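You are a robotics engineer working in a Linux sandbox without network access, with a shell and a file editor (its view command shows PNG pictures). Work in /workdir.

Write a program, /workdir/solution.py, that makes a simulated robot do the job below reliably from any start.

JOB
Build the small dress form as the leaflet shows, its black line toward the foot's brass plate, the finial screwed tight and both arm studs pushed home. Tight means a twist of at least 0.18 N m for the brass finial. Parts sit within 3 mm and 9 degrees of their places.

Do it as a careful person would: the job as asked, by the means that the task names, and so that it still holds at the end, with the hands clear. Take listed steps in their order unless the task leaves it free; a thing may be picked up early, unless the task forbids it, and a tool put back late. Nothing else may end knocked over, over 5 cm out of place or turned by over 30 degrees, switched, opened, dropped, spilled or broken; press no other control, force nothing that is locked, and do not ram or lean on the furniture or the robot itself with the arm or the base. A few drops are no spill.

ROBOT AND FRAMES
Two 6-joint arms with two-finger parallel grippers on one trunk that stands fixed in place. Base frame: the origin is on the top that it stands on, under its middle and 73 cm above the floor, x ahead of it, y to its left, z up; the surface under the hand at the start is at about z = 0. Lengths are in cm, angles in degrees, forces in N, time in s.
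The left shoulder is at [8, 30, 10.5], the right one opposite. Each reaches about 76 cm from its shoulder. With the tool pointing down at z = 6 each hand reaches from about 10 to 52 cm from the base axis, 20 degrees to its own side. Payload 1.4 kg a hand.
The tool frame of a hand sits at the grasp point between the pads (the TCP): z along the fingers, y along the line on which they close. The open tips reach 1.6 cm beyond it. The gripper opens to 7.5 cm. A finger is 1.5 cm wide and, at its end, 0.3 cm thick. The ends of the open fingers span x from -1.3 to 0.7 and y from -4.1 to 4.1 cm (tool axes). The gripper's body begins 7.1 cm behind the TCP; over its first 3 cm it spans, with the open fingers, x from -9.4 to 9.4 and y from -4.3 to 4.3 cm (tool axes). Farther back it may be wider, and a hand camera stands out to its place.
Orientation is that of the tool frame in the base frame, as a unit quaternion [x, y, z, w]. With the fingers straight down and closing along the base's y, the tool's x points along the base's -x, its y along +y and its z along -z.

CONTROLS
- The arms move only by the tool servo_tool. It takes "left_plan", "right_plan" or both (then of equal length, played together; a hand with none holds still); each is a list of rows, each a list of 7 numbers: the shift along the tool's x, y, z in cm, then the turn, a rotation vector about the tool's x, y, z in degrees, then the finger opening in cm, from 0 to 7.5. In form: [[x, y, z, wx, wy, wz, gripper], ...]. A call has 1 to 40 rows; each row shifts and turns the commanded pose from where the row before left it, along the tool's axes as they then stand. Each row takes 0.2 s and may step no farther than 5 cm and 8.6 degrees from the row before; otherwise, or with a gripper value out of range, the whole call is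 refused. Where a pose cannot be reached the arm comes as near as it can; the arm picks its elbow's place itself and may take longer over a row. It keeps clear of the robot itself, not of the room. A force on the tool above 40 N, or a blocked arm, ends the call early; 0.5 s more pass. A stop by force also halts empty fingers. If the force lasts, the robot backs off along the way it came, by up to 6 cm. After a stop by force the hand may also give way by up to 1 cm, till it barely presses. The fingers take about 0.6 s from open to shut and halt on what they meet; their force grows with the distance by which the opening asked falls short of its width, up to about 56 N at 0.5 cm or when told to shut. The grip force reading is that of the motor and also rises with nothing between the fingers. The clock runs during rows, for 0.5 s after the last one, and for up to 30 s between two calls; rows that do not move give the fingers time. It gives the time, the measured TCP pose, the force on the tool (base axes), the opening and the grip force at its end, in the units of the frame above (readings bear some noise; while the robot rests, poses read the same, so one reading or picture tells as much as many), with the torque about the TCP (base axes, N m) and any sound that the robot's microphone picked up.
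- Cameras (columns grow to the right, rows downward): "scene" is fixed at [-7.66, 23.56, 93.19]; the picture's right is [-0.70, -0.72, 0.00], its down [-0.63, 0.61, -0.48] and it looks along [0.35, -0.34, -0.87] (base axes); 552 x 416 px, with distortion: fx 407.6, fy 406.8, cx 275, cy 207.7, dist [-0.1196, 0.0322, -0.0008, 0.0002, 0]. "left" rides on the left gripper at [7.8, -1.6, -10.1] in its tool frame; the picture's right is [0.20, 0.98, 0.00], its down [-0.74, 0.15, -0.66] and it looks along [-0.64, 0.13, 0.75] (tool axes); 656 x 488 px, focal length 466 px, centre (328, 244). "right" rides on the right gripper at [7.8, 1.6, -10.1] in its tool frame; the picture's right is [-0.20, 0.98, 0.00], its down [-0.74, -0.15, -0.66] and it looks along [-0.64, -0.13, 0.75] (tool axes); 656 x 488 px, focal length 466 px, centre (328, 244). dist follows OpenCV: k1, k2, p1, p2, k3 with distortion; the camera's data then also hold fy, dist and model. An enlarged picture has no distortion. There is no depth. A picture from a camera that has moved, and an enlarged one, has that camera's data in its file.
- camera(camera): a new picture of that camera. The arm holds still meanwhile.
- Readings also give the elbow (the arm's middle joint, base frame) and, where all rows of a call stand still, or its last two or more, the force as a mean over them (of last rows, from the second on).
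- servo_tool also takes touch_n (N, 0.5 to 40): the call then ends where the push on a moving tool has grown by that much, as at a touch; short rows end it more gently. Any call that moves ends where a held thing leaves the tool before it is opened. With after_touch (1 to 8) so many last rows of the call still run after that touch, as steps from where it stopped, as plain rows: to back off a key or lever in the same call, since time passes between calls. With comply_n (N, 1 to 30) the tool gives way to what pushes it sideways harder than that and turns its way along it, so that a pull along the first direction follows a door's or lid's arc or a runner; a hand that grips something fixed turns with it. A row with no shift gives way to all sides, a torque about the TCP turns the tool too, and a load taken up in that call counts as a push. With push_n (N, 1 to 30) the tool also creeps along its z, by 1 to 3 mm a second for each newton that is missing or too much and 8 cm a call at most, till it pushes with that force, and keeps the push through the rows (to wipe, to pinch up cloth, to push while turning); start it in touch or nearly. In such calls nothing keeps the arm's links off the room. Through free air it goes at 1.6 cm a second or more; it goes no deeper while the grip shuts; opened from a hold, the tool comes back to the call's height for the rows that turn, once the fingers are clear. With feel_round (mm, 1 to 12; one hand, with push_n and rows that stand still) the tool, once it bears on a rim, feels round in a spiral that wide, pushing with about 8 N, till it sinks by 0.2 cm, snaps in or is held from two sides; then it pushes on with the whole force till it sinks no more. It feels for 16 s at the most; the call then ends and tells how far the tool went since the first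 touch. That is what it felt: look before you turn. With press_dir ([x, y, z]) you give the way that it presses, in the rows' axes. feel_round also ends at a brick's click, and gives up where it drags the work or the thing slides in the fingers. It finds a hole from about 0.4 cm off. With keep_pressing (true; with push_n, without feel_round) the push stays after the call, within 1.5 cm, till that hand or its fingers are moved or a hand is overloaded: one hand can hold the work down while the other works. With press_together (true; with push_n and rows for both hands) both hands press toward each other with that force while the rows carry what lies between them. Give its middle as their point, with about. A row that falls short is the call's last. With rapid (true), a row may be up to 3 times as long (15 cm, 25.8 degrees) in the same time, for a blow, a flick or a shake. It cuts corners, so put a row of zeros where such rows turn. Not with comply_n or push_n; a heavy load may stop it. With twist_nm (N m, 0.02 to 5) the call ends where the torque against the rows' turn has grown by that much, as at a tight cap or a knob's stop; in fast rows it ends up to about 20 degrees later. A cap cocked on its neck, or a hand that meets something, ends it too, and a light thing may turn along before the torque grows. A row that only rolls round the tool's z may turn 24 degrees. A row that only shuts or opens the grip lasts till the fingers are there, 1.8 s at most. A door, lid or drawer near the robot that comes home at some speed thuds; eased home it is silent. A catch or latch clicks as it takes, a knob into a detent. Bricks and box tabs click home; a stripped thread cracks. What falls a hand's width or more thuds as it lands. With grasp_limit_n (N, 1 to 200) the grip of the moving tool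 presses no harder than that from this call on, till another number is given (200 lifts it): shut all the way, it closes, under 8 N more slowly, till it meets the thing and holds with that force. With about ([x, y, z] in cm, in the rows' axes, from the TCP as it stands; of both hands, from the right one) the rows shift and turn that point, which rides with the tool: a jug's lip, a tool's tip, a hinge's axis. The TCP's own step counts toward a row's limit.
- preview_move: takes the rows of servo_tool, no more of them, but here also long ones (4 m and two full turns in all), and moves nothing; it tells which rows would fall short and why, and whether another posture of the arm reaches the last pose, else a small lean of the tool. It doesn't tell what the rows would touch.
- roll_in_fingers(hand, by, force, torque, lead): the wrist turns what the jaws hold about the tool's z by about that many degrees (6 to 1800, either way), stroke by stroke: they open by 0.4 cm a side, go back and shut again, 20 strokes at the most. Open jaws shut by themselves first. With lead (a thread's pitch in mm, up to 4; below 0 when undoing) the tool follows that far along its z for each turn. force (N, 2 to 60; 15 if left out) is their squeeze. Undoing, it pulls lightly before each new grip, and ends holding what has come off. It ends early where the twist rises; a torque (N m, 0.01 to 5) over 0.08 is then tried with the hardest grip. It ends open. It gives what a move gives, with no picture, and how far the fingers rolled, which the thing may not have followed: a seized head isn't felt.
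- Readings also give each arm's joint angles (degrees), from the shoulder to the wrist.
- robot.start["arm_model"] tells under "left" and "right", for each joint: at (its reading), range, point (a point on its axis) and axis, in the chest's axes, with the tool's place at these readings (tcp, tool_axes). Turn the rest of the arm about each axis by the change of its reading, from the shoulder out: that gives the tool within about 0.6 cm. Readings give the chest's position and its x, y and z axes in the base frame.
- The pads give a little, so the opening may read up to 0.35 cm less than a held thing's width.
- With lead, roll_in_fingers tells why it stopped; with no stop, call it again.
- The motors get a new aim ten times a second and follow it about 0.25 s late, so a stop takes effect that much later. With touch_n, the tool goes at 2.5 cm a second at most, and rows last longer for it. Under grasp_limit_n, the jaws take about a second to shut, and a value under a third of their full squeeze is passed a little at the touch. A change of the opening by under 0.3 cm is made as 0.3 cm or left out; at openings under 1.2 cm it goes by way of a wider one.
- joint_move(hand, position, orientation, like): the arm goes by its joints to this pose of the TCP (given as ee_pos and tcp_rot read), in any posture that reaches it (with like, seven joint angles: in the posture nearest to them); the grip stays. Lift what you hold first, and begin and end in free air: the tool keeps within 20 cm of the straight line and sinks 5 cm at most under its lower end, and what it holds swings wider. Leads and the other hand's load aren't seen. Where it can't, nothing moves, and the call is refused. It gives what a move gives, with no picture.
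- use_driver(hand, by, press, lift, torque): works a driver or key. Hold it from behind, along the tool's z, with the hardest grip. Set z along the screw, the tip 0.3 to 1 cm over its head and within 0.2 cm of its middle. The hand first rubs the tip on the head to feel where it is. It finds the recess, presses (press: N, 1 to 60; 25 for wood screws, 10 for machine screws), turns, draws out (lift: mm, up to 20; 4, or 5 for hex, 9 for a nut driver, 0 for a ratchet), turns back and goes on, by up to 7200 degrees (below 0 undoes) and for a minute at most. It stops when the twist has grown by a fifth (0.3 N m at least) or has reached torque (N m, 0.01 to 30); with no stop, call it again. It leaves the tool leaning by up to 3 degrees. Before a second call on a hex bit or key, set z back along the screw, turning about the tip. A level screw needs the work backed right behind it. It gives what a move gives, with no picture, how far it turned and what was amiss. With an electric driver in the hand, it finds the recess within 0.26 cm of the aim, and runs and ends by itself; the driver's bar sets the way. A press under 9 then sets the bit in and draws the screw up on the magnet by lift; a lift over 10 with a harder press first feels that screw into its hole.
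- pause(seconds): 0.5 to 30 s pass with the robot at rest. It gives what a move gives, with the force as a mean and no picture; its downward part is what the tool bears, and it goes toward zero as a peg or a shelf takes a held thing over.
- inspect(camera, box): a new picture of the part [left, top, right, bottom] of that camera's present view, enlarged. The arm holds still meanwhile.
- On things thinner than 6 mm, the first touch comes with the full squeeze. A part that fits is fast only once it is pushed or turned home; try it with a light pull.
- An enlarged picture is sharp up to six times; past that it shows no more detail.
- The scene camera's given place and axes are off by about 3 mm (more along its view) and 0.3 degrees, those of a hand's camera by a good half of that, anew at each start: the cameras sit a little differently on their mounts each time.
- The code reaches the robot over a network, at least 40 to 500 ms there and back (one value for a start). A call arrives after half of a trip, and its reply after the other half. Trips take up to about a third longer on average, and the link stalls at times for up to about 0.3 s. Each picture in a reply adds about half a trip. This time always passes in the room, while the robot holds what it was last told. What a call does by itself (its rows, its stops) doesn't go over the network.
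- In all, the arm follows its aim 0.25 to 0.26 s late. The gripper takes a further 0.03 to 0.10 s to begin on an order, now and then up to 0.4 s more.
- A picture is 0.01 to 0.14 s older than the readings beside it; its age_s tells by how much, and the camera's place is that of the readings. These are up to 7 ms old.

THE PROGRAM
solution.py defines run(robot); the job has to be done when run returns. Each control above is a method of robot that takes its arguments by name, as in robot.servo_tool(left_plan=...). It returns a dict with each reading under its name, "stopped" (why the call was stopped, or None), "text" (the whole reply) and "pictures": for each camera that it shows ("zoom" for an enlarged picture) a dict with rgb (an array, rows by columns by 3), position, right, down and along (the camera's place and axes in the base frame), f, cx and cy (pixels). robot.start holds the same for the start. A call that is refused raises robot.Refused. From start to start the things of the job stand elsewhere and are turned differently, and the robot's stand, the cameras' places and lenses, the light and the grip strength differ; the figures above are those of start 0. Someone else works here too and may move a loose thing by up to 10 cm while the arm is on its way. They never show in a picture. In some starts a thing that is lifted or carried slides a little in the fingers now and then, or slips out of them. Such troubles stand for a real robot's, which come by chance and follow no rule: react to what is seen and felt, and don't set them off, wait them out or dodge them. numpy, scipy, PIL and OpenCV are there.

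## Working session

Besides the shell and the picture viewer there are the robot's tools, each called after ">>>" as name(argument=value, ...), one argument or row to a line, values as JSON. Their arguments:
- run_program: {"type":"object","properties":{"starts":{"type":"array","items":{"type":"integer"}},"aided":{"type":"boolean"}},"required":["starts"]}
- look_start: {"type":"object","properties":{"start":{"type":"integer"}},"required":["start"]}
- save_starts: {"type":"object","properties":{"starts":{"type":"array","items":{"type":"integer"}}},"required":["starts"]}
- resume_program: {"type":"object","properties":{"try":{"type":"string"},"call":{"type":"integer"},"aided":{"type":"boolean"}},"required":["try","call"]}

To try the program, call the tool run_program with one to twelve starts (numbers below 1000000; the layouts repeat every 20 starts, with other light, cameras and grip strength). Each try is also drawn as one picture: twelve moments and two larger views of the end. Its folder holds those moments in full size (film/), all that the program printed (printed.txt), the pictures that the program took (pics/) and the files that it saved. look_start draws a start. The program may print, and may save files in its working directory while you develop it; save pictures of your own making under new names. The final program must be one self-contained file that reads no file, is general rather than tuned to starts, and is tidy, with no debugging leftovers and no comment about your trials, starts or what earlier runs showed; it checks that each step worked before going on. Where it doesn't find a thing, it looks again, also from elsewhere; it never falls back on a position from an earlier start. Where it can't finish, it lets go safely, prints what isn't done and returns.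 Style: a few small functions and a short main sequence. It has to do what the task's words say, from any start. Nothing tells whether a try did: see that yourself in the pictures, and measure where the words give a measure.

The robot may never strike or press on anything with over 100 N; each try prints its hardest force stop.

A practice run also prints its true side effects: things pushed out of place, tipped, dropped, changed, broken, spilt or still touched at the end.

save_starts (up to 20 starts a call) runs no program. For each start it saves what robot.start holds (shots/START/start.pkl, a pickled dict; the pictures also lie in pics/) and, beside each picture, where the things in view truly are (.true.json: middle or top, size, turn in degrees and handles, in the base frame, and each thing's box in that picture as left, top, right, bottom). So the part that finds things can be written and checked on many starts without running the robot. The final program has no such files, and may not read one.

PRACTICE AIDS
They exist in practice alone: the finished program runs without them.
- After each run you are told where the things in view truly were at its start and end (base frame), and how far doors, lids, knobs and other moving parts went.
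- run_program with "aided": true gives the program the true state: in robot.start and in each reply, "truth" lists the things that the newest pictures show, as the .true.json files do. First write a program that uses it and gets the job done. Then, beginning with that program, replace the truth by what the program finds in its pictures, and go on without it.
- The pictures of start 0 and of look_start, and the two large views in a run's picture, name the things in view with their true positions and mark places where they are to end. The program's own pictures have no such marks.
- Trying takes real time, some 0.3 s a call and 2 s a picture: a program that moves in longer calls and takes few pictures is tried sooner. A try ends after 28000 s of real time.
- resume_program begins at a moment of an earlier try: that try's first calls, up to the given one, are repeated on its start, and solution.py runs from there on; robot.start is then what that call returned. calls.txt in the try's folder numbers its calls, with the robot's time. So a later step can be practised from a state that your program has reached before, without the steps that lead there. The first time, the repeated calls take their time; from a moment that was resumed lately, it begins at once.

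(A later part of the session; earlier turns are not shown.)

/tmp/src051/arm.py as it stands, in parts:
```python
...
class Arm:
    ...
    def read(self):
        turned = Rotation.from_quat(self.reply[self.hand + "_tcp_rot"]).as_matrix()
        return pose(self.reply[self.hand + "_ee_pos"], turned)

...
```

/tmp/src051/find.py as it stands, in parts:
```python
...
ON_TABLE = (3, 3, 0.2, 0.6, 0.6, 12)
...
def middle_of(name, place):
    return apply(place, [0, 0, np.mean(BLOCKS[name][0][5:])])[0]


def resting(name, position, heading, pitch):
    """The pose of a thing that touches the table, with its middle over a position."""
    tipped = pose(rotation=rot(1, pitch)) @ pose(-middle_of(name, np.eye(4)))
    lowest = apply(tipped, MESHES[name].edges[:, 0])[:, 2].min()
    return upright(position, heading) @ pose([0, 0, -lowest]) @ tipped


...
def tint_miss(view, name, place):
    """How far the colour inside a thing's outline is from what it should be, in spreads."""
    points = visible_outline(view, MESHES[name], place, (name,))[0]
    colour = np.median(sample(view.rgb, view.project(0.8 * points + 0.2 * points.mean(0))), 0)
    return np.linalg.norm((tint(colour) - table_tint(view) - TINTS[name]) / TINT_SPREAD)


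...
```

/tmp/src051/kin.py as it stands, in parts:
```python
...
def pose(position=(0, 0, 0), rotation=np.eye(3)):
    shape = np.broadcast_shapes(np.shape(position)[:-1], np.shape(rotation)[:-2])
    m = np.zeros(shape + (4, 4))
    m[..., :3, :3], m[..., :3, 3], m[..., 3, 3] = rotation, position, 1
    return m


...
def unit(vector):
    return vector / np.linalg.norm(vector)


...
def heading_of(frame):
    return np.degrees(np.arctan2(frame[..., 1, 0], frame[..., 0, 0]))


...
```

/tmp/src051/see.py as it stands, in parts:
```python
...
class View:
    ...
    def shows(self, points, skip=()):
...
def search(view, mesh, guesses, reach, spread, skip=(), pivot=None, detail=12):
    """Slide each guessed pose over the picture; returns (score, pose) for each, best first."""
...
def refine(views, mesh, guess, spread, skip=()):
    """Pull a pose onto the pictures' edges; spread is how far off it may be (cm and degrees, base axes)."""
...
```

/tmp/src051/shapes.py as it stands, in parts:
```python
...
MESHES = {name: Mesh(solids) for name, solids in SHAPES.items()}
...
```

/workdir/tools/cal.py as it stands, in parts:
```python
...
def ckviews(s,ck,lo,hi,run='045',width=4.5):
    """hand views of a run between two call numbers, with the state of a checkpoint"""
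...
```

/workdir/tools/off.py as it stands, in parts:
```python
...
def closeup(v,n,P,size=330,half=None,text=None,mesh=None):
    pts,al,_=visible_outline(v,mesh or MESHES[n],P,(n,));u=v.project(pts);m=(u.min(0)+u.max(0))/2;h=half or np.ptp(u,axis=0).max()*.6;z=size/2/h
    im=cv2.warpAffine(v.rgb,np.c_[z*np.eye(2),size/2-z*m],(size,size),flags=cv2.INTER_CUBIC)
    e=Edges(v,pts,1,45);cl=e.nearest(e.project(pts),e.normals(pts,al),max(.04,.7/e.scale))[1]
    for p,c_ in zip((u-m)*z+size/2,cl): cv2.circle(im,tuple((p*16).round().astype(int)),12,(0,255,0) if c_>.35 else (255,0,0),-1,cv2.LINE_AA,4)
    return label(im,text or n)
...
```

```bash
cd /workdir && cat src/see.py && cat src/shapes.py && cat tools/cal.py
```

```text
# ---------------------------------------------------------------- seeing

FAINT = 0.015
Fit = namedtuple("Fit", "pose score seen")


class View:
    """A picture, its camera's pose and what stands in its way."""

    def __init__(self, picture, blocked=None):
        axes = Rotation.from_matrix(np.c_[picture["right"], picture["down"], picture["along"]]).as_matrix()
        self.camera = pose(picture["position"], axes)
        self.rgb, self.blocked = picture["rgb"], blocked
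        self.f, self.centre = picture["f"], np.array([picture["cx"], picture["cy"]]) - 0.5
        self.bend = picture.get("dist", (0, 0))

    @property
    def eye(self):
        return self.camera[:3, 3]

    def project(self, points):
        local = (points - self.eye) @ self.camera[:3, :3]
        flat = local[..., :2] / np.maximum(local[..., 2:], 0.1)
        square = np.minimum((flat**2).sum(-1, keepdims=True), 1.5)
        return self.centre + self.f * flat * (1 + self.bend[0] * square + self.bend[1] * square**2)

    def on_level(self, pixels, z):
        rays = np.c_[(pixels - self.centre) / self.f, np.ones(len(pixels))] @ self.camera[:3, :3].T
        return self.eye + rays * (z - self.eye[2]) / np.minimum(rays[:, 2:], -1e-3)

    def scale(self, point):
        """Pixels per cm at a point."""
        return self.f / max((point - self.eye) @ self.camera[:3, 2], 1)

    def frames(self, points, margin=3):
        pixels = self.project(points)
        return ((pixels > margin) & (pixels < np.array(self.rgb.shape[1::-1]) - 1 - margin)).all(-1)

    def shows(self, points, skip=()):
        seen = self.frames(points)
        if seen.any():
            seen[seen] = sample(self.rgb, self.project(points[seen])).any(1)
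        if self.blocked and seen.any():
            seen[seen] = ~self.blocked(self.eye, points[seen], skip)
        return seen


def sample(image, pixels):
    pixels = np.asarray(pixels, "f4")
    found = cv2.remap(image, pixels.reshape(len(pixels), -1, 2), None, cv2.INTER_LINEAR, borderMode=cv2.BORDER_CONSTANT)
    return found.reshape(pixels.shape[:-1] + image.shape[2:])


class Edges:
    """Colour gradients of a view round some points, at about a given number of pixels per cm."""

    def __init__(self, view, points, reach, detail):
        native = view.scale(points.mean(0))
        pixels, size = view.project(points), np.array(view.rgb.shape[1::-1])
        self.corner = np.clip(pixels.min(0) - reach * native, 0, size - 40).astype(int)
        far = np.clip(pixels.max(0) + reach * native, self.corner + 40, size).astype(int)
        self.view, self.zoom, self.scale = view, min(detail / native, 1.0), min(detail, native)
        patch = view.rgb[self.corner[1]:far[1], self.corner[0]:far[0]].astype("f4")
        patch = cv2.GaussianBlur(cv2.resize(patch, None, fx=self.zoom, fy=self.zoom, interpolation=cv2.INTER_AREA), (0, 0), 1)
        level = cv2.GaussianBlur(patch.mean(2), (0, 0), 4)[..., None] + 30
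        patch = patch @ np.array([[0.33, 1, -0.7], [0.33, 0, 1.4], [0.33, -1, -0.7]], "f4")
        self.dx, self.dy = (cv2.Sobel(patch, -1, k, 1 - k) / 8 / level for k in (1, 0))

    def project(self, points):
        return (self.view.project(points) - self.corner + 0.5) * self.zoom - 0.5

    def normals(self, points, along):
        step = self.project(points + 0.01 * along) - self.project(points)
        return step[:, ::-1] * [1, -1] / (np.linalg.norm(step, axis=1, keepdims=True) + 1e-12)

    @staticmethod
    def across(dx, dy, nx, ny):
        """The part of the gradient that runs clearly along a normal."""
        return np.maximum(np.linalg.norm(dx * nx + dy * ny, axis=-1) - np.linalg.norm(dx * ny - dy * nx, axis=-1), 0)

    @cached_property
    def by_direction(self):
        maps = [self.across(self.dx, self.dy, np.cos(a), np.sin(a)).astype("f4") for a in np.arange(12) * np.pi / 12]
        maps = [m / (m + FAINT) for m in maps]
        return np.array([m - 0.7 * cv2.blur(m, (11, 11)) for m in maps])

    def slide(self, points, along, reach):
        """The shift in the picture that lays an outline best on the edges, with its score."""
        r = int(reach * self.scale) + 1
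        maps = np.pad(self.by_direction, ((0, 0), (r, r), (r, r)))
        normals = self.normals(points, along)
        directions = np.round(np.arctan2(normals[:, 1], normals[:, 0]) * 12 / np.pi).astype(int) % 12
        pixels = np.clip(self.project(points).round(), 0, np.array(self.dx.shape[1::-1]) - 1).astype(int)
        score = sum(maps[k, y:y + 2 * r + 1, x:x + 2 * r + 1] for k, (x, y) in zip(directions, pixels)) / len(points)
        shifts = np.mgrid[-r:r + 1, -r:r + 1][::-1].reshape(2, -1).T
        score = score.ravel() * (1 - 0.1 * (shifts**2).sum(1) / r**2)
        return score.max(), shifts[score.argmax()]

    def nearest(self, pixels, normals, width):
        """For each outline point, how far along its normal the likeliest edge lies (cm) and how clear that is."""
        steps = np.arange(-int(4 * width * self.scale) - 4, int(4 * width * self.scale) + 5) / 2
        at = pixels[:, None] + steps[:, None] * normals[:, None]
        slope = self.across(sample(self.dx, at), sample(self.dy, at), *normals.T[..., None, None])
        before, here, after = slope[:, :-2], slope[:, 1:-1], slope[:, 2:]
        offset = (steps[1:-1] + 0.25 * (after - before) / np.maximum(2 * here - before - after, 1e-9)) / self.scale
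        clear = here / (here + FAINT) * (here > np.maximum(before, after)) * np.exp(-0.5 * (offset / width)**2)
        best = np.arange(len(pixels)), clear.argmax(1)
        return offset[best].clip(-1, 1), clear[best]


def nudge(place, pivot, step):
    """A pose shifted by step[:3] and turned by step[3:] about a point."""
    return pose(pivot + step[:3], turn(step[3:])) @ pose(-pivot) @ place


def visible_outline(view, mesh, place, skip, density=1.0):
    points, along = mesh.outline(apply(inv(place), view.eye)[0], int(density * mesh.count))
    points, along = apply(place, points), along @ place[:3, :3].T
    seen = view.shows(points, skip)
    return points[seen], along[seen], seen.sum() / max(len(seen), 1)


def search(view, mesh, guesses, reach, spread, skip=(), pivot=None, detail=12):
    """Slide each guessed pose over the picture; returns (score, pose) for each, best first."""
    outlines = [(guess, *visible_outline(view, mesh, guess, skip, 0.6)[:2]) for guess in guesses]
    outlines = [outline for outline in outlines if len(outline[1]) >= 15]
    if not outlines:
        return []
    edges, found = Edges(view, np.vstack([outline[1] for outline in outlines]), reach + 0.5, detail), []
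    for guess, points, along in outlines:
        score, shift = edges.slide(points, along, reach)
        middle = points.mean(0)
        about = middle if pivot is None else pivot
        moved = [apply(nudge(np.eye(4), about, step), middle)[0] for step in 0.01 * np.diag(spread)]
        moves = (edges.project(np.array(moved)) - edges.project(middle)).T / 0.01
        found.append((score, nudge(guess, about, np.linalg.pinv(moves) @ shift * spread)))
    return sorted(found, key=lambda item: -item[0])


def refine(views, mesh, guess, spread, skip=()):
    """Pull a pose onto the pictures' edges; spread is how far off it may be (cm and degrees, base axes)."""
    spread, state, pivot, place = np.array(spread, float), np.zeros(6), None, guess
    for detail, widths in ((12, (0.25, 0.2, 0.15, 0.1)), (30, (0.1, 0.07, 0.05)), (45, (0.04, 0.04, 0.04))):
        sights = []
        for view in views:
            points, along, seen = visible_outline(view, mesh, place, skip)
            if len(points) >= 15:
                edges = Edges(view, points, 1, detail)
                sights.append((edges, apply(inv(place), points), edges.normals(points, along), seen))
                pivot = points.mean(0) if pivot is None else pivot
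        if not sights:
            return Fit(guess, 0.0, 0.0)
        for width in widths:
            places = np.array([nudge(guess, pivot, s * spread) for s in state + 0.01 * np.eye(7, 6, -1)])
            stiffness, pull, scores = np.eye(6), -state, []
            for edges, local, normals, _ in sights:
                pixels = edges.project(apply(places, local))
                moves = ((pixels[1:] - pixels[0]) * normals).sum(-1).T / 0.01 / edges.scale
                offset, clear = edges.nearest(pixels[0], normals, max(width, 0.7 / edges.scale))
                weighed = moves.T * clear**2 * 60 / len(clear) / width**2
                stiffness, pull = stiffness + weighed @ moves, pull + weighed @ offset
                scores.append(clear)
            state = state + np.linalg.solve(stiffness, pull)
        place = nudge(guess, pivot, state * spread)
    return Fit(place, np.concatenate(scores).mean(), max(sight[3] for sight in sights))


def fit(views, mesh, guesses, reach, spread, skip=(), **how):
    starts = search(views[0], mesh, guesses, reach, spread, skip, **how)
    fits = [refine(views, mesh, start, spread, skip) for score, start in starts[:3] if score > 0.75 * starts[0][0]]
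    return max(fits, key=lambda found: found.score, default=Fit(guesses[0], 0.0, 0.0))


# ---------------------------------------------------------------- shapes

SLICES = ("hem plate", "hip", "waist", "rib", "bust", "shoulder")
LINED = SLICES[1:]
ROUND = ("stem", "neck", "neck plate", "finial")
LOOSE = (*SLICES, *ROUND)
STUDS = ("stud 1", "stud 2")
SQUARE, OVAL = 200, 2.33
SLOT, BORE = (0.75, 0.55, SQUARE), (0.9, 0.9, 2)
# The body of the form: height, half length, depth to the front (the black line, at -y) and to the back.
BODY = [(0, 4.26, 2.6, 3.0), (1.5, 4.36, 2.7, 3.1), (2.7, 4.23, 2.66, 2.94), (3.6, 4.0, 2.6, 2.7),
        (5.2, 3.33, 2.29, 2.15), (6.0, 3.0, 2.0, 1.95), (6.8, 3.12, 2.18, 2.05), (7.8, 3.33, 2.37, 2.15),
        (8.8, 3.6, 2.68, 2.33), (9.6, 3.75, 2.95, 2.42), (10.1, 3.86, 3.28, 2.45), (10.6, 3.97, 3.1, 2.42),
        (11.4, 4.2, 2.7, 2.4), (13.0, 4.64, 2.03, 2.22), (13.9, 4.43, 1.66, 1.85), (14.4, 3.34, 1.5, 1.6),
        (14.8, 1.68, 1.4, 1.4)]


def ring(z, a, b, power, back=None):
    angle = np.linspace(0, 2 * np.pi, 48, endpoint=False)
    x, y = np.cos(angle), np.sin(angle)
    radius = (np.abs(x)**power + np.abs(y)**power)**(-1 / power)
    return np.c_[a * radius * x, np.where(y > 0, back or b, b) * radius * y, np.full(48, z)]


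def solid(rings, hole=None):
    """Rings of points from bottom to top, closed at the ends or by a hole down their middle."""
    ends = [ring(r[0, 2], *hole) if hole else ring(0, 0.001, 0.001, 2) + r.mean(0) for r in (rings[-1], rings[0])]
    return np.array([*rings, *ends])


def box(x, y, a, b, low, high, *hole):
    return solid([ring(z, a, b, SQUARE) for z in (low, high)], *hole)[:, 6::12] + [x, y, 0]


def turned(profile, *hole):
    return solid([ring(z, radius, radius, 2) for z, radius in profile], *hole)


def section(low, high, ends=9.0):
    """The slice of the body between two heights, cut flat at its ends."""
    return solid([ring(z - low, a, front, OVAL, back).clip([-ends, -9, -9], [ends, 9, 9])
                  for z, a, front, back in BODY if low <= z <= high], SLOT)


class Mesh:
    """Triangles, and the edges that can show in a picture with the normals of the faces beside them."""

    def __init__(self, solids):
        self.count = min(200 + 200 * len(solids), 1500)
        triangles, edges = [], []
        for a in solids:
            b, d = np.roll(a, -1, 1), np.roll(a, -1, 0)
            c = np.roll(b, -1, 0)
            normal = np.cross(c - a, d - b)
            normal /= np.linalg.norm(normal, axis=-1, keepdims=True) + 1e-12
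            triangles += [np.stack(corners, 2).reshape(-1, 3, 3) for corners in ((a, b, c), (a, c, d))]
            edges += [np.stack([a, end, normal, np.roll(normal, 1, k)], 2).reshape(-1, 4, 3)
                      for k, end in enumerate((b, d))]
        self.triangles, self.edges = np.concatenate(triangles), np.concatenate(edges)
        self.sharp = (self.edges[:, 2] * self.edges[:, 3]).sum(1) < 0.8

    def hides(self, eye, points):
        corners = self.triangles - eye
        sides = np.cross(np.roll(corners, -1, 1), corners)
        volume = (sides[:, 0] * corners[:, 2]).sum(1)
        weights = (sides[volume > 1e-6] / volume[volume > 1e-6, None, None]).astype("f4")
        rays = (points - eye).astype("f4")
        a, b, c = (weights[:, k] @ rays.T for k in range(3))
        return ((a > 0) & (b > 0) & (c > 0) & (a + b + c > 1 + 0.2 / np.linalg.norm(rays, axis=1))).any(0)

    def outline(self, eye, count):
        """Points on the edges that are seen from the eye, and the edges' directions."""
        start, end = self.edges[:, 0], self.edges[:, 1]
        facing = (self.edges[:, 2:] @ (eye - start)[..., None])[..., 0] > 0
        shown = np.where(self.sharp, facing.any(1), facing[:, 0] != facing[:, 1])
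        start, along = start[shown], (end - start)[shown]
        length = np.linalg.norm(np.cross(along, start - eye), axis=1) / ((start + along / 2 - eye)**2).sum(1)
        total = np.r_[0, np.cumsum(length)]
        at = np.interp((np.arange(count) + 0.5) / count * total[-1], total, np.arange(len(total)))
        points, along = start[at.astype(int)] + (at % 1)[:, None] * along[at.astype(int)], along[at.astype(int)]
        seen = ~self.hides(eye, points)
        return points[seen], along[seen]


def sideways(heading, out, y, z, droop=0):
    return pose([0, y, 0], rot(2, heading)) @ pose([out, 0, z], rot(1, 90 + droop))


# Where things sit: the stud holes in the shoulder, the parts in the holder and the parts on the foot.
STUD_HOLES = [sideways(heading, 4, 0, 1.28) for heading in (0, 180)]
RACKED = {"column": pose([0, 3, 0.85]), "stud 1": sideways(0, 0.45, -3.8, 4.05, 3),
          "stud 2": sideways(180, 0.45, -3.8, 4.05, 3)}
SEATS = {"column": 1.4, "stem": 3.8, "hem plate": 7.6, "hip": 8.4, "waist": 12.0, "rib": 15.2, "bust": 17.2,
         "shoulder": 19.8, "neck": 23.2, "neck plate": 24.9, "finial": 25.7}
HOLE = turned([(0, 0.4), (0.01, 0.4)])
SHAPES = {
    "foot": [turned([(0, 6.75), (1.1, 6.75), (1.4, 5.9)]), box(0, 0, 1.7, 1.5, 1.4, 3.35, SLOT),
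             box(0, -4.0, 2.2, 1.0, 1.4, 1.44)],
    "holder": [box(0, 0, 5.02, 6, 0, 0.74), box(0, 3, 1.7, 1.5, 0.8, 2.8, SLOT), box(0, -3.8, 2, 1, 0.8, 5)],
    "column": [box(0, 0, 0.7, 0.5, 0, 2), turned([(2, 1.4), (2.4, 1.4)]), box(0, 0, 0.7, 0.5, 2.4, 24),
               turned([(24, 0.3), (25.1, 0.3), (25.3, 0.17)])],
    "stem": [turned([(0, 1.65), (0.58, 1.65), (0.83, 1.4), (1.5, 1.67), (1.9, 1.67), (3, 1.34), (3.27, 1.65),
                     (3.8, 1.65)], BORE)],
    "hem plate": [solid([ring(z, 4.34, 2.86, OVAL) for z in (0, 0.8)], SLOT)],
    "hip": [section(0, 3.6)],
    "waist": [section(3.6, 6.8)],
    "rib": [section(6.8, 8.8)],
    "bust": [section(8.8, 11.4, 4)],
    "shoulder": [section(11.4, 14.8, 4), *(apply(hole, HOLE) for hole in STUD_HOLES)],
    "hole": [HOLE],
    "neck": [turned([(0, 1.45), (1.7, 1.36)], BORE)],
    "neck plate": [turned([(0, 1.73), (0.8, 1.73)], BORE)],
    "finial": [turned([(0, 1.23), (0.28, 1.23), (0.7, 0.78), (1.3, 1.32), (2.08, 1.32), (2.3, 1.13), (2.7, 0.34)])],
    "stud": [turned([(1.6, 1.04), (2.4, 1.03), (2.62, 0.98), (2.75, 0.85), (2.8, 0.65)]),
             turned([(0, 0.26), (0.15, 0.35), (1.6, 0.35)])],
}
SHAPES["leaflet"] = [box(0, 15.25, 21, 15.25, -0.3, 0) @ rot(0, 60).T + [0, -9.6, 0.15]]
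SHAPES["stud 1"] = SHAPES["stud 2"] = SHAPES["stud"]
MESHES = {name: Mesh(solids) for name, solids in SHAPES.items()}


def finger_solids(opening):
    levels = ((-7.1, 0.67, -7.3, 2.65), (-4.78, 0.73, -5.17, 2.11), (-1.35, 0.74, -2.72, 0.67),
              (0.27, 0.67, -1.59, 0.43), (1.49, 0.63, -0.45, 0.25))
    rings = [np.repeat([(front, thick, z), (back, min(thick, 0.3), z), (back, 0, z), (front, 0, z)], 12, 0)
             for z, front, back, thick in levels]
    finger = solid(rings)[:, 6::12] + [0, opening / 2, 0]
    return [finger, finger[:, ::-1] * [1, -1, 1]]


def joined(places):
    """One mesh for several things; slices that are stacked make one solid, as their seams do not show."""
    solids = [apply(place, part) for name, place in places.items() for part in SHAPES[name][name in LINED:]]
    body = [apply(places[name], SHAPES[name][0]) for name in LINED if name in places]
    if body:
        solids.append(np.vstack([*(rings[:-3] for rings in body[:-1]), body[-1][:-1], body[0][-1:]]))
    return Mesh(solids)


def near_sight_lines(eye, points, middles, radii):
    """For each ball and point, whether the ball meets the line from the eye to the point."""
    length = np.linalg.norm(points - eye, axis=1)
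    along = (middles - eye) @ (points - eye).T / length
    spare = np.square(radii) - ((middles - eye)**2).sum(1)
    return (along - along.clip(0, length))**2 - along**2 < spare[:, None]


def behind_things(places, eye, points, skip):
    hidden = np.zeros(len(points), bool)
    for name, place in places.items():
        corners = MESHES[name].edges[:, 0]
        middle = apply(place, (corners.min(0) + corners.max(0)) / 2)
        near = near_sight_lines(eye, points, middle, np.linalg.norm(np.ptp(corners, axis=0)) / 2)[0]
        if name not in skip and near.any():
            hidden[near] |= MESHES[name].hides(apply(inv(place), eye)[0], apply(inv(place), points[near]))
    return hidden
exec(open('/workdir/tools/off.py').read())
def dev_log(*a,**k): pass
def pic(f):
    j=json.load(open(f[:-4]+'.json'));j['rgb']=np.array(Image.open(f).convert('RGB'));return j
def calviews(s,h,run='045'):
    d=f'/workdir/runs/{run}_start{s}'
    if os.path.exists(d+'/ck_01.pkl'):
        st=pickle.load(open(d+'/ck_01.pkl','rb'));P=st['cell']['places'];last=st['calls']
    else:
        L=layout(s%20);P={'leaflet':L['leaflet']};best={};last=10**6
        for l in open(d+'/log.txt'):
            if l.startswith('mount'): break
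            m=re.match(r'seen (.*) (0\.\d+) \[(.*)\]',l)
            if m and float(m[2])>best.get(m[1],0): best[m[1]]=float(m[2]);P[m[1]]=upright([*map(float,m[3].split())],heading_of(L[m[1]]))
        P.update({n:P['holder']@a for n,a in RACKED.items()})
    G=pickle.load(open('/workdir/runs/045_start47/ck_01.pkl','rb'))['arms'][h=='right']['given_mount']
    rep={}
    for k in('left','right'):
        T=forward(k,np.array([25 if k=='left' else -25,-50,120,10,0,0.]));rep.update({k+'_ee_pos':T[:3,3],k+'_tcp_rot':Rotation.from_matrix(T[:3,:3]).as_quat(),k+'_grip_width':7.5})
    F=[f for f in sorted(glob.glob(f'{d}/pics/*_{h}.png'),key=lambda f:int(os.path.basename(f).split('_')[0])) if 0<int(os.path.basename(f).split('_')[0])<last]
    ds=[pic(f) for f in F[:15]];v=View(ds[0]);v.reply=rep;c=offcell(v);a=getattr(c,h);c.places.update(P);V=[];a.mount=a.given_mount=G
    for p in ds:
        T=View(p).camera@inv(G);a.reply=dict(rep,**{h+'_ee_pos':T[:3,3],h+'_tcp_rot':Rotation.from_matrix(T[:3,:3]).as_quat()})
        c.robot.camera=lambda camera:dict(pictures={h:p});V.append(a.look())
    V=[v for v in V if v.camera[2,2]<-.25]
    calibrate_mount(a,V[:2])
    return c,a,V
def ckviews(s,ck,lo,hi,run='045',width=4.5):
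    """hand views of a run between two call numbers, with the state of a checkpoint"""
    d=f'/workdir/runs/{run}_start{s}';st=pickle.load(open(f'{d}/ck_{ck}.pkl','rb'));rep={}
    for k in('left','right'):
        T=forward(k,np.array([100 if k=='left' else -100,-50,120,10,0,0.]));rep.update({k+'_ee_pos':T[:3,3],k+'_tcp_rot':Rotation.from_matrix(T[:3,:3]).as_quat(),k+'_grip_width':width})
    lo=st['calls'] if lo is None else lo
    for f in sorted(glob.glob(f'{d}/pics/*t.png'),key=lambda f:int(os.path.basename(f).split('_')[0])):
        n,h=os.path.basename(f)[:-4].split('_')
        if lo<=int(n)<=hi:
            p=pic(f);v=View(p);v.reply=rep;c=offcell(v);c.places.update(st['cell']['places'])
            for a,dd in zip(c.arms,st['arms']): a.__dict__.update(dd);a.held=None
            a=getattr(c,h);T=v.camera@inv(a.given_mount);a.reply=dict(rep,**{h+'_ee_pos':T[:3,3],h+'_tcp_rot':Rotation.from_matrix(T[:3,:3]).as_quat()})
            c.robot.camera=lambda camera:dict(pictures={h:p});yield int(n),c,a,a.look()
def heldviews(s,name,run='047'):
    """own-camera views from the moment a part was taken"""
    ck='took_'+name.replace(' ','_');p=f'/workdir/runs/{run}_start{s}/ck_{ck}.pkl'
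    if not os.path.exists(p): return
    st=pickle.load(open(p,'rb'));h='left' if st['arms'][0]['held'] else 'right';on=False
    for n,c,a,v in ckviews(s,ck,None,10**6,run,st['reply'][h+'_grip_width']):
        if a.hand!=h: continue
        on=on or np.linalg.norm(a.read[:3,3]-st['reply'][h+'_ee_pos'])<.3
        if on: a.held=name;yield n,c,a,v
def pairs(s,name,run='047'):
    """(cell, worker, own view, observer view) for each line-up after a part was taken"""
    last=None
    for n,c,a,v in heldviews(s,name,run):
        o=a.other;f=f'/workdir/runs/{run}_start{s}/pics/{n+1:03}_{o.hand}.png'
        if os.path.exists(f):
            p=pic(f);T=View(p).camera@inv(o.given_mount);h=o.hand
            o.reply=a.reply=dict(a.reply,**{h+'_ee_pos':T[:3,3],h+'_tcp_rot':Rotation.from_matrix(T[:3,:3]).as_quat(),h+'_grip_width':7.5})
            own=a.look();c.robot.camera=lambda camera:dict(pictures={h:p});yield c,a,own,o.look()
```

```bash
cd /workdir && sed -n '308,318p' runs/051_start75/calls.txt | cut -c1-250; grep -B14 "^TROUBLE 1" runs/051_start75/log.txt | cut -c1-150;  grep -B12 "^TROUBLE 1" runs/051_start85/log.txt | cut -c1-150; grep -B10 "^TROUBLE 1" runs/051_start71/log.txt | cut -c1-150; grep -h "^shut" runs/051*/log.txt | awk '{n=$2; if(NF>3) n=$2" "$3; w=$NF; a[n]=a[n]" "w} END{for(k in a) print k":"a[k]}' | cut -c1-260
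```

```text
308 466.8 s servo_tool
309 467.0 s preview_move
310 469.2 s servo_tool
311 469.4 s preview_move
312 474.9 s servo_tool
313 475.2 s preview_move
314 476.1 s servo_tool
315 476.2 s preview_move
316 478.7 s servo_tool
317 478.9 s camera
318 479.2 s camera
  lower [ 0.13  0.08 10.66] [-0.1  -0.03 -0.39]
  lower [-0.38  0.28  7.39] [ 0.19  1.95 -0.74]
  lower [-0.49  0.28  4.38] [ 0.35  2.7  -0.9 ]
  lower [-0.5   0.25  1.29] [ 0.24  2.52 -0.77]
  lower [-0.46  0.29  0.61] [ 0.34  2.15 -0.84]
seated 30 stem 0.68 [0.19 0.32 0.11]
CK 04 293 444.80
move hem plate left 1.00 1.29 inf [28.82  5.39]
locate 31 hem plate 0.78 0.77 [-0.01  0.05  0.21] [0.15 0.02 0.03]
   settle 0.63 0.75
   settle 0.15 0.32
   settle 0.15 0.57
at [0.03 0.08 0.13] [ 0.29 -0.19  0.45] [-0.1   0.79  0.8  -1.08  0.55  0.02]
shut hem plate 0.00
TROUBLE 1 315 478.70 the hem plate is not where it was < thread fetch bring take check_hold look_at_load
   settle 0.05 0.35
at [-0.02  0.03 -0.04] [-0.32 -0.15 -0.  ] [ 0.03  0.84  0.38 -0.56 -0.5  -0.32]
shut rib 4.88
hold 66 rib 0.84 0.91 4.88 [0.02 0.03 0.04] [-0.08  1.05 -0.05]
locate 67 rib 0.85 1.00 [-0.12  0.    0.02] [-0.1   0.37 -0.04]
locate 68 rib 0.81 1.00 [0.14 0.11 0.43] [0.21 0.87 0.68]
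   settle 0.48 0.66
   settle 0.11 0.20
   settle 0.19 0.28
   settle 0.05 0.24
at [-0.   -0.05  0.03] [-0.14  0.05  0.18] [-0.1   0.71 -0.56 -0.59 -0.32 -0.13]
shut rib 0.00
TROUBLE 1 674 858.90 the rib is not where it was < thread fetch take check_hold look_at_load
locate 66 rib 0.80 1.00 [-0.11  1.27  0.2 ] [ 0.74  0.5  -3.08]
line rib True 1 0.84
move rib left 1.00 1.36 inf [42.99 32.37]
locate 67 rib 0.83 0.76 [ 0.1  -1.33 -0.34] [-0.37  0.36  1.94]
   settle 0.61 0.35
   settle 0.12 0.26
   settle 0.20 0.78
   settle 0.18 0.19
at [ 0.05  0.05 -0.17] [0.11 0.02 0.15] [ 0.28 -0.64  1.49 -0.45 -0.29 -0.04]
shut rib 0.00
TROUBLE 1 700 1157.30 the rib is not where it was < thread fetch bring take check_hold look_at_load
column: 0.96 0.94 0.95 0.95 0.95 0.94 0.95 0.94 1.32 0.94 0.95
finial: 2.52 2.44 2.50 2.55 2.52 2.46 2.52 2.45 2.50 2.46 2.48 2.49 2.52
waist: 5.07 4.96 5.08 5.08 5.14 5.12 4.93 5.04 5.04 4.95 5.11 5.08 5.12 5.00 4.99 5.15 5.05 4.96 5.10 4.98
neck plate: 3.18 3.18 3.22 3.22 3.20 3.13 3.21 3.17 3.20 3.17 3.23 3.14 3.11 3.11
bust: 5.51 5.51 5.52 5.52 5.54 5.51 5.53 5.50 5.52 5.51 5.51 5.50 5.53 5.54 5.50 5.51 5.51 5.51 5.51 5.51 5.52
foot: 3.00 3.38 3.43 3.38 3.39 3.38 3.00 3.39 3.40 2.99 3.02
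rib: 4.88 4.88 4.88 4.87 4.90 0.00 4.88 4.90 4.88 4.88 4.88 4.90 4.90 4.88 4.88 4.90 4.88 4.90 4.88 4.88 4.88 4.88 0.00 4.88 4.90 4.87 4.87 4.90
stud 1: 1.96 1.96 1.94 1.96 1.96 1.98 1.94 1.94 1.94 1.95 1.95 1.96 1.93
stud 2: 1.92 1.96 1.94 1.95 1.96 1.96 1.94 1.94 1.95 1.95 1.95 1.93 1.96 1.93 1.93 1.93 1.93
hip: 5.70 5.70 5.68 5.68 5.69 5.70 5.69 5.71 5.70 5.70 5.69 5.69 5.70 5.70 5.70 5.70 5.68 5.69 5.69 5.68 5.68
hem plate: 5.70 5.68 5.66 5.69 5.67 5.69 0.00 5.68 5.65 5.69 5.69 5.70 5.67 5.70 5.68 5.68 5.68 5.67 5.68 5.68 5.66
neck: 2.66 2.64 2.60 2.57 2.64 2.63 2.65 2.58 2.66 2.57 2.64 2.58 2.57 2.63
shoulder: 4.85 4.70 4.88 4.72 4.97 4.84 4.72 4.93 4.64 4.72 4.95 4.78 4.90 4.75 4.95 4.65 4.93 4.63 4.79 4.90 4.70
stem: 3.15 3.18 3.20 3.17 3.17 3.17 3.20 3.20 3.15 3.23 3.23 3.23 3.22 3.22
```

```bash
cd /workdir && grep -A22 "left the tool; the commanded pose is now the measured one'" runs/047_start56/log.txt | grep -v "blob\|settle" | cut -c1-200; grep -B3 "left the tool; the commanded pose is now the measured one'" runs/047_start56/log.txt | cut -c1-120; grep -h "look over" runs/04*/log.txt runs/05*/log.txt | cut -c1-140 | head -40
```

```text
   ! right 1592.60 ['heard: thud', 'stopped in row 27 (right hand): the held thing left the tool; the commanded pose is now the measured one']
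TROUBLE 2 1156 1592.60 right arm: stopped in row 27 (right hand): the held thing left the tool; the commanded pose is now the measured one < thread join travel play
seen neck plate 0.79 [16.55 13.75  0.06]
seen neck plate 0.79 [16.55 13.75  0.06]
found again neck plate [16.55 13.76  0.  ] 0.00
vantage left neck plate 4.34 [ -6.6  -10.45 135.35  73.69  41.47 106.63]
look over 112 neck plate [0.79 0.  ] {'neck plate': ([16.4, 13.3, 0.4], 30.0, 180)}
move neck plate left 1.00 1.28 6.24 [32.81  3.08]
locate 113 neck plate 0.84 1.00 [0.29 0.37 0.1 ] [ 0.07 -0.08  0.12]
at [-0.03 -0.   -0.01] [ 0.16 -0.09  0.26] [-0.06  0.45  0.43 -0.64  0.38  0.34]
shut neck plate 3.23
hold 114 neck plate 0.83 0.85 3.23 [-0.07  0.03 -0.05] [-0.14  0.01 -0.02]
locate 115 neck plate 0.78 1.00 [0.05 0.06 0.11] [-0.26  0.16 -0.18]
locate 116 neck plate 0.81 1.00 [ 0.08  0.86 -0.01] [0.28 0.27 0.18]
shut neck plate 3.20
hold 111 neck plate 0.88 0.88 3.20 [ 0.06 -0.04  0.09] [-0.15  0.28 -0.01]
CK took neck plate 1153 1586.10
   ! right 1592.60 ['heard: thud', 'stopped in row 27 (right hand): the held thing left the tool; the commanded pose is 
look over 25 hem plate [0.7] {'hem plate': ([25.3, -31.9, 0.4], -27.0, 0)}
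look over 174 finial [0.79 0.46] {'finial': ([31.2, 3.7, 1.4], 91.0, 0)}
look over 258 stud 2 [0. 0.] {}
look over 259 stud 2 [0. 0.] {}
look over 201 stud 2 [0.59 0.  ] {}
look over 2 foot [0.85] {'foot': ([19.0, 4.3, 1.7], 161.0, 0)}
look over 182 stud 1 [0.61 0.  ] {}
look over 190 stud 2 [0.62 0.  ] {}
look over 71 bust [0.78 0.38] {'bust': ([20.9, 47.9, 1.3], 30.0, 0)}
look over 206 finial [0.   0.54] {'finial': ([45.1, 18.0, 1.3], 100.0, 88)}
look over 211 finial [0.   0.57] {'finial': ([16.7, 20.9, 1.3], -17.0, 88)}
look over 215 finial [0.74 0.  ] {'finial': ([17.6, -10.1, 1.4], 163.0, 0)}
look over 83 stud 1 [0. 0.] {}
look over 84 stud 1 [0. 0.] {}
look over 112 neck plate [0.79 0.  ] {'neck plate': ([16.4, 13.3, 0.4], 30.0, 180)}
look over 68 rib [0.77 0.  ] {'rib': ([19.8, 42.5, 1.0], 67.0, 0)}
look over 32 hem plate [0.67] {'hem plate': ([6.1, 11.7, 0.4], -115.0, 0)}
look over 130 finial [0.  0.4] {'finial': ([31.5, -7.4, 1.3], 82.0, 88)}
look over 131 finial [0.   0.48] {'finial': ([31.5, -7.4, 1.3], 82.0, 88)}
look over 132 finial [0.   0.35] {'finial': ([31.5, -7.4, 1.3], 82.0, 88)}
look over 133 finial [0. 0.] {'finial': ([31.5, -7.4, 1.3], 82.0, 88)}
look over 134 finial [0.   0.37] {'finial': ([31.5, -7.4, 1.3], 82.0, 88)}
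look over 69 rib [0.48 0.42] {'rib': ([19.0, 24.8, 1.0], 39.0, 0)}
look over 241 stud 2 [0.59 0.33 0.  ] {}
```

```bash
cd /workdir && for s in 54 58 63 71 75 76 77 84 85 90; do echo "== $s strokes $(grep -c '^stroke' runs/051_start$s/log.txt)"; grep "^stroke" runs/051_start$s/log.txt | tail -3 | cut -c1-170; done; echo; grep -h "^lean" runs/051_start71/log.txt | head -12
```

```text
== 54 strokes 21
stroke [30.52  1.81 25.49] [-0.03  0.01  0.12  0.09  0.11] 0.16 2.48 {'foot': ([30.1, 1.5, 1.7], -103.0, 0)}
stroke [30.51  1.88 25.46] [0.08 0.17 0.15 0.16 0.23 0.21 0.26] 0.31 2.44 {'foot': ([30.1, 1.5, 1.7], -103.0, 0)}
stroke [30.5   1.84 25.42] [0.24 0.29 0.26 0.42] 0.52 2.44 {'foot': ([30.1, 1.5, 1.7], -104.0, 0)}
== 58 strokes 26
stroke [18.03 -2.29 25.84] [0.04 0.12 0.12 0.12 0.14] 0.22 2.52 {'foot': ([17.6, -2.2, 1.7], -103.0, 0)}
stroke [18.04 -2.38 25.8 ] [0.15 0.17 0.22 0.17 0.15 0.21 0.24] 0.32 2.48 {'foot': ([17.6, -2.2, 1.7], -103.0, 0)}
stroke [18.02 -2.32 25.78] [0.28 0.36] 0.43 2.46 {'foot': ([17.6, -2.2, 1.7], -103.0, 0)}
== 63 strokes 23
stroke [20.02  2.34 25.89] [0.03 0.12 0.12 0.11 0.18 0.18] 0.23 2.49 {'foot': ([20.1, 1.6, 1.7], 97.0, 0)}
stroke [20.01  2.34 25.84] [0.13 0.14 0.18 0.2  0.2  0.23 0.23 0.22] 0.27 2.48 {'foot': ([20.1, 1.6, 1.7], 97.0, 0)}
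stroke [19.99  2.33 25.82] [0.21 0.27 0.28 0.26] 0.35 2.49 {'foot': ([20.1, 1.6, 1.7], 97.0, 0)}
== 71 strokes 20
stroke [28.93 -2.1  25.66] [0.01 0.03 0.04 0.04] 0.07 2.47 
stroke [28.92 -2.12 25.65] [0.01 0.08 0.17 0.13 0.11] 0.14 2.48 {'foot': ([29.0, -3.1, 1.7], -77.0, 0)}
stroke [28.9  -2.11 25.6 ] [0.14 0.13 0.14 0.2  0.2  0.27 0.24 0.3 ] 0.33 2.47 {'foot': ([29.0, -3.1, 1.7], -77.0, 0)}
== 75 strokes 27
stroke [17.98 -1.94 25.9 ] [0.11 0.08 0.14 0.17 0.13] 0.19 2.46 {'foot': ([18.1, -2.9, 1.7], -108.0, 0)}
stroke [18.33 -2.01 25.85] [0.12 0.13 0.19 0.15 0.22 0.19 0.19] 0.25 2.49 {'foot': ([18.1, -2.9, 1.7], -108.0, 0)}
stroke [18.3  -1.96 25.81] [0.22 0.17 0.23 0.36] 0.45 2.51 {'foot': ([18.1, -2.9, 1.7], -108.0, 0)}
== 76 strokes 21
stroke [22.45 -2.4  25.84] [ 0.02 -0.01  0.05  0.03] 0.06 2.52 
stroke [22.45 -2.39 25.79] [0.09 0.08 0.11 0.14 0.13] 0.16 2.45 {'foot': ([22.2, -2.3, 1.7], 77.0, 0)}
stroke [22.44 -2.37 25.76] [0.15 0.21 0.19 0.29 0.26 0.32] 0.38 2.45 {'foot': ([22.2, -2.3, 1.7], 77.0, 0)}
== 77 strokes 20
stroke [28.3   1.39 25.91] [0.   0.01 0.05 0.  ] 0.06 2.50 
stroke [28.33  1.41 25.92] [0.02 0.06 0.09 0.12] 0.17 2.45 {'foot': ([28.4, 1.7, 1.7], -103.0, 0)}
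stroke [28.37  1.34 25.85] [0.14 0.19 0.17 0.17 0.23 0.26 0.3 ] 0.36 2.50 {'foot': ([28.4, 1.7, 1.7], -103.0, 0)}
== 84 strokes 21
stroke [26.38  2.03 25.93] [0.   0.07 0.1  0.11] 0.16 2.48 {'foot': ([26.5, 2.0, 1.7], 77.0, 0)}
stroke [26.38  2.05 25.9 ] [0.14 0.23 0.21 0.21 0.24 0.32 0.12 0.29 0.29] 0.34 2.48 {'foot': ([26.5, 2.0, 1.7], 77.0, 0)}
stroke [26.36  2.16 25.89] [0.2  0.32] 0.39 2.48 {'foot': ([26.5, 2.0, 1.7], 77.0, 0)}
== 85 strokes 20
stroke [26.65  1.49 25.91] [-0.04  0.    0.03 -0.02] 0.05 2.49 
stroke [26.61  1.65 25.93] [0.04 0.   0.13 0.14 0.11] 0.18 2.51 {'foot': ([25.7, 2.1, 1.7], 77.0, 0)}
stroke [26.62  1.6  25.86] [0.15 0.14 0.18 0.18 0.27 0.29 0.3 ] 0.37 2.46 {'foot': ([25.7, 2.1, 1.7], 77.0, 0)}
== 90 strokes 22
stroke [32.27 12.5  25.66] [ 0.03 -0.02  0.02 -0.03] 0.03 2.46 
stroke [32.3  12.51 25.61] [0.   0.1  0.17 0.07] 0.13 2.44 
stroke [32.24 12.48 25.61] [0.19 0.17 0.27 0.3  0.24] 0.31 2.52 {'foot': ([31.4, 12.6, 1.7], 121.0, 0)}

lean 0.46 0.96 [-0.06  0.72 -0.02]
lean 0.33 1.00 [-1.04  4.05 -0.02]
lean 0.46 0.96 [-0.06  0.72 -0.02]
lean 0.34 1.00 [-1.06  4.07 -0.02]
lean 0.46 0.96 [-0.09  0.71 -0.02]
lean 0.33 1.00 [-1.15  3.99 -0.02]
lean 0.46 0.96 [-0.13  0.68 -0.02]
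lean 0.34 1.00 [-1.23  3.96 -0.02]
lean 0.46 0.96 [-0.13  0.68 -0.02]
lean 0.32 1.00 [-1.23  3.99 -0.02]
lean 0.46 0.96 [-0.17  0.66 -0.02]
lean 0.33 1.00 [-1.29  4.01 -0.02]
```

```bash
cd /workdir && for s in 54 58 63 71 75 76 77 81 84 85 90; do f=runs/051_start$s/log.txt; echo "== $s joined: $(grep '^joined' $f | awk '{printf $NF" "}') finial-sights $(grep -c '^finial on' $f) holes $(grep -c '^hole ' $f) caught $(grep -c '^caught' $f) drawn $(grep -c '^drawn' $f) swung $(grep '^swung' $f | cut -d'[' -f1 | tr '\n' ';') NOv $(grep -c '^NO v' $f) PREV $(grep -c '^PREVIEW' $f) lean $(grep -c '^lean' $f) out: $(grep '^stands out' $f | sed 's/.*stud . \(0\...\) \[\([^]]*\)\].*/\2/' | awk '{printf $3" "}')"; grep "   !" $f | grep -v short | cut -c1-150 | head -5; done
```

```text
== 54 joined: 0 0 0 0 0 0 0 0 0 0  finial-sights 4 holes 2 caught 4 drawn 9 swung  NOv 0 PREV 0 lean 2 out: -0.05 -0.04 
== 58 joined: 0 0 0 2 0 0 0 0 0 0  finial-sights 4 holes 3 caught 4 drawn 8 swung swung stud 2 12 ; NOv 0 PREV 0 lean 4 out: -0.02 -0.11 
== 63 joined: 0 0 0 0 0 0 0 0 0 0  finial-sights 5 holes 2 caught 4 drawn 8 swung swung column 6 ;swung stud 2 -6 ; NOv 0 PREV 0 lean 2 out: -0.05 0.51 -0.11 
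== 71 joined: 0 0 0 0 0 0 0 0 0 0  finial-sights 6 holes 2 caught 3 drawn 9 swung swung column 6 ; NOv 0 PREV 0 lean 60 out: 0.64 -0.12 0.75 0.19 
== 75 joined: 0 0 0 0 0 0 0 0 0 0  finial-sights 5 holes 2 caught 3 drawn 8 swung  NOv 0 PREV 0 lean 2 out: -0.03 0.01 
== 76 joined: 0 0 0 0 0 0 0 0 0 0  finial-sights 4 holes 2 caught 2 drawn 7 swung  NOv 0 PREV 0 lean 2 out: 0.1 0.21 -0.06 
== 77 joined: 0 0 0 0 0 0 0 0 0 0  finial-sights 4 holes 4 caught 5 drawn 8 swung swung neck plate 6 ; NOv 1 PREV 0 lean 2 out: 0.01 -0.02 
== 81 joined: 0 0 0 0 0 0 0 0 0 0  finial-sights 0 holes 0 caught 0 drawn 2 swung swung column 6 ;swung neck plate 6 ; NOv 0 PREV 0 lean 0 out: 
   ! left 1543.80 ['heard: thud', 'stopped in row 8 (left hand): the held thing left the tool; the commanded pose is now the measured one']
== 84 joined: 0 0 0 1 0 0 0 0 0 0  finial-sights 4 holes 2 caught 3 drawn 8 swung swung column 6 ;swung neck plate 6 ; NOv 0 PREV 0 lean 2 out: 0.61 0.27 0.12 -0.06 
== 85 joined: 0 0 0 0 0 0 0 0 0 0  finial-sights 4 holes 2 caught 6 drawn 9 swung swung stud 2 24 ; NOv 4 PREV 0 lean 2 out: -0.04 -0.03 
== 90 joined: 0 0 0 0 0 0 0 0 0 0  finial-sights 5 holes 2 caught 2 drawn 10 swung  NOv 1 PREV 0 lean 2 out: -0.02 0.07 
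```

```bash
cd /workdir && cat > /tmp/t5.py <<'E'
exec(open('/workdir/tools/cal.py').read())
ims=[]
for n,c,a,v in ckviews(81,'took_finial',1212,1330,'051',7.5):
    c.places.pop('finial',None)
    mid=np.array([32.5,-7.5,1.3])
    if not v.shows(mid[None])[0]: continue
    name='finial';mesh=MESHES[name];res=[]
    t=time.time()
    for h in range(0,360,15):
        g=resting(name,mid,h,88)
        st=search(v,mesh,[g],2.3,ON_TABLE,(name,),detail=8)
        st2=search(v,mesh,[g],2.3,ON_TABLE,(name,),detail=14)
        if not st: continue
        f=refine([v],mesh,st2[0][1],ON_TABLE,(name,))
        res.append((h,st[0][0],st2[0][0],f.score,f))
    if not res: continue
    print(n,a.hand,round(time.time()-t,1),'el',unit(v.eye-mid)[2].round(2))
    for k in (1,2,3): print('   ',[(r[0],round(float(r[k]),2)) for r in sorted(res,key=lambda r:-r[k])[:5]])
    b=max(res,key=lambda r:r[3])[4];print('   best',heading_of(b.pose[:,2:]).round(),middle_of(name,b.pose).round(1),b.seen,'tint',tint_miss(v,name,b.pose).round(1))
    ims.append(closeup(v,name,b.pose,300,text=f'{n} {b.score:.2f}'))
Image.fromarray(np.hstack(ims[:6])).save('/tmp/m.png')
E
timeout 400 python3 -u /tmp/t5.py
```

```text
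1226 right 1.2 el 0.88
    [(165, 0.24), (180, 0.22), (210, 0.2), (15, 0.2), (255, 0.19)]
    [(210, 0.15), (225, 0.15), (45, 0.15), (150, 0.14), (180, 0.14)]
    [(60, 0.35), (240, 0.25), (255, 0.24), (180, 0.22), (15, 0.22)]
   best 67.0 [29.3 -6.2  1.3] 0.48606811145510836 tint 6.5
1233 left 1.2 el 0.34
    [(105, 0.3), (285, 0.25), (150, 0.24), (255, 0.24), (300, 0.24)]
    [(255, 0.22), (105, 0.22), (300, 0.19), (135, 0.19), (90, 0.19)]
    [(135, 0.31), (105, 0.25), (150, 0.23), (255, 0.22), (60, 0.21)]
   best 129.0 [35.1 -7.2  1.1] 1.0 tint 1.6
1253 left 1.0 el 0.49
    [(90, 0.21), (255, 0.2), (60, 0.2), (270, 0.2), (120, 0.19)]
    [(255, 0.18), (60, 0.18), (90, 0.18), (270, 0.17), (120, 0.17)]
    [(120, 0.19), (105, 0.16), (135, 0.16), (75, 0.16), (60, 0.16)]
   best 124.0 [33.3 -8.4  1.3] 0.8449612403100775 tint 7.7
1282 left 1.2 el 0.49
    [(90, 0.37), (105, 0.36), (75, 0.35), (270, 0.34), (285, 0.34)]
    [(105, 0.32), (90, 0.31), (75, 0.3), (180, 0.29), (270, 0.28)]
    [(180, 0.51), (75, 0.34), (90, 0.34), (105, 0.33), (60, 0.32)]
   best 174.0 [31.1 -7.5  1.3] 1.0 tint 2.7
1285 left 1.2 el 0.49
    [(90, 0.37), (105, 0.37), (285, 0.35), (75, 0.34), (270, 0.34)]
    [(90, 0.31), (105, 0.31), (75, 0.29), (180, 0.29), (270, 0.28)]
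    [(180, 0.52), (75, 0.34), (90, 0.33), (105, 0.31), (165, 0.31)]
   best 174.0 [31.1 -7.5  1.3] 1.0 tint 2.9
1307 right 1.4 el 0.49
    [(270, 0.36), (75, 0.35), (90, 0.34), (165, 0.32), (285, 0.32)]
    [(75, 0.28), (90, 0.28), (270, 0.27), (165, 0.27), (240, 0.27)]
    [(165, 0.44), (180, 0.33), (150, 0.33), (270, 0.31), (195, 0.3)]
   best 171.0 [31.3 -7.1  1.2] 1.0 tint 2.6
1311 right 1.2 el 0.49
    [(270, 0.36), (75, 0.36), (90, 0.35), (165, 0.32), (285, 0.31)]
    [(90, 0.29), (75, 0.29), (270, 0.28), (165, 0.26), (60, 0.25)]
    [(165, 0.42), (90, 0.32), (270, 0.3), (105, 0.3), (255, 0.29)]
   best 171.0 [31.3 -7.2  1.2] 0.9872611464968153 tint 2.6
1317 right 1.2 el 0.43
    [(270, 0.37), (240, 0.32), (285, 0.32), (255, 0.32), (75, 0.31)]
    [(270, 0.32), (165, 0.26), (90, 0.25), (240, 0.25), (75, 0.25)]
    [(165, 0.49), (180, 0.48), (285, 0.32), (270, 0.32), (90, 0.31)]
   best 170.0 [31.4 -7.4  1.3] 0.6656050955414012 tint 3.0
1321 right 1.3 el 0.43
    [(270, 0.36), (285, 0.33), (240, 0.33), (255, 0.31), (105, 0.3)]
    [(270, 0.31), (165, 0.26), (240, 0.25), (75, 0.25), (150, 0.25)]
    [(165, 0.49), (180, 0.32), (285, 0.32), (270, 0.32), (135, 0.3)]
   best 170.0 [31.4 -7.4  1.3] 0.6656050955414012 tint 2.7
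```

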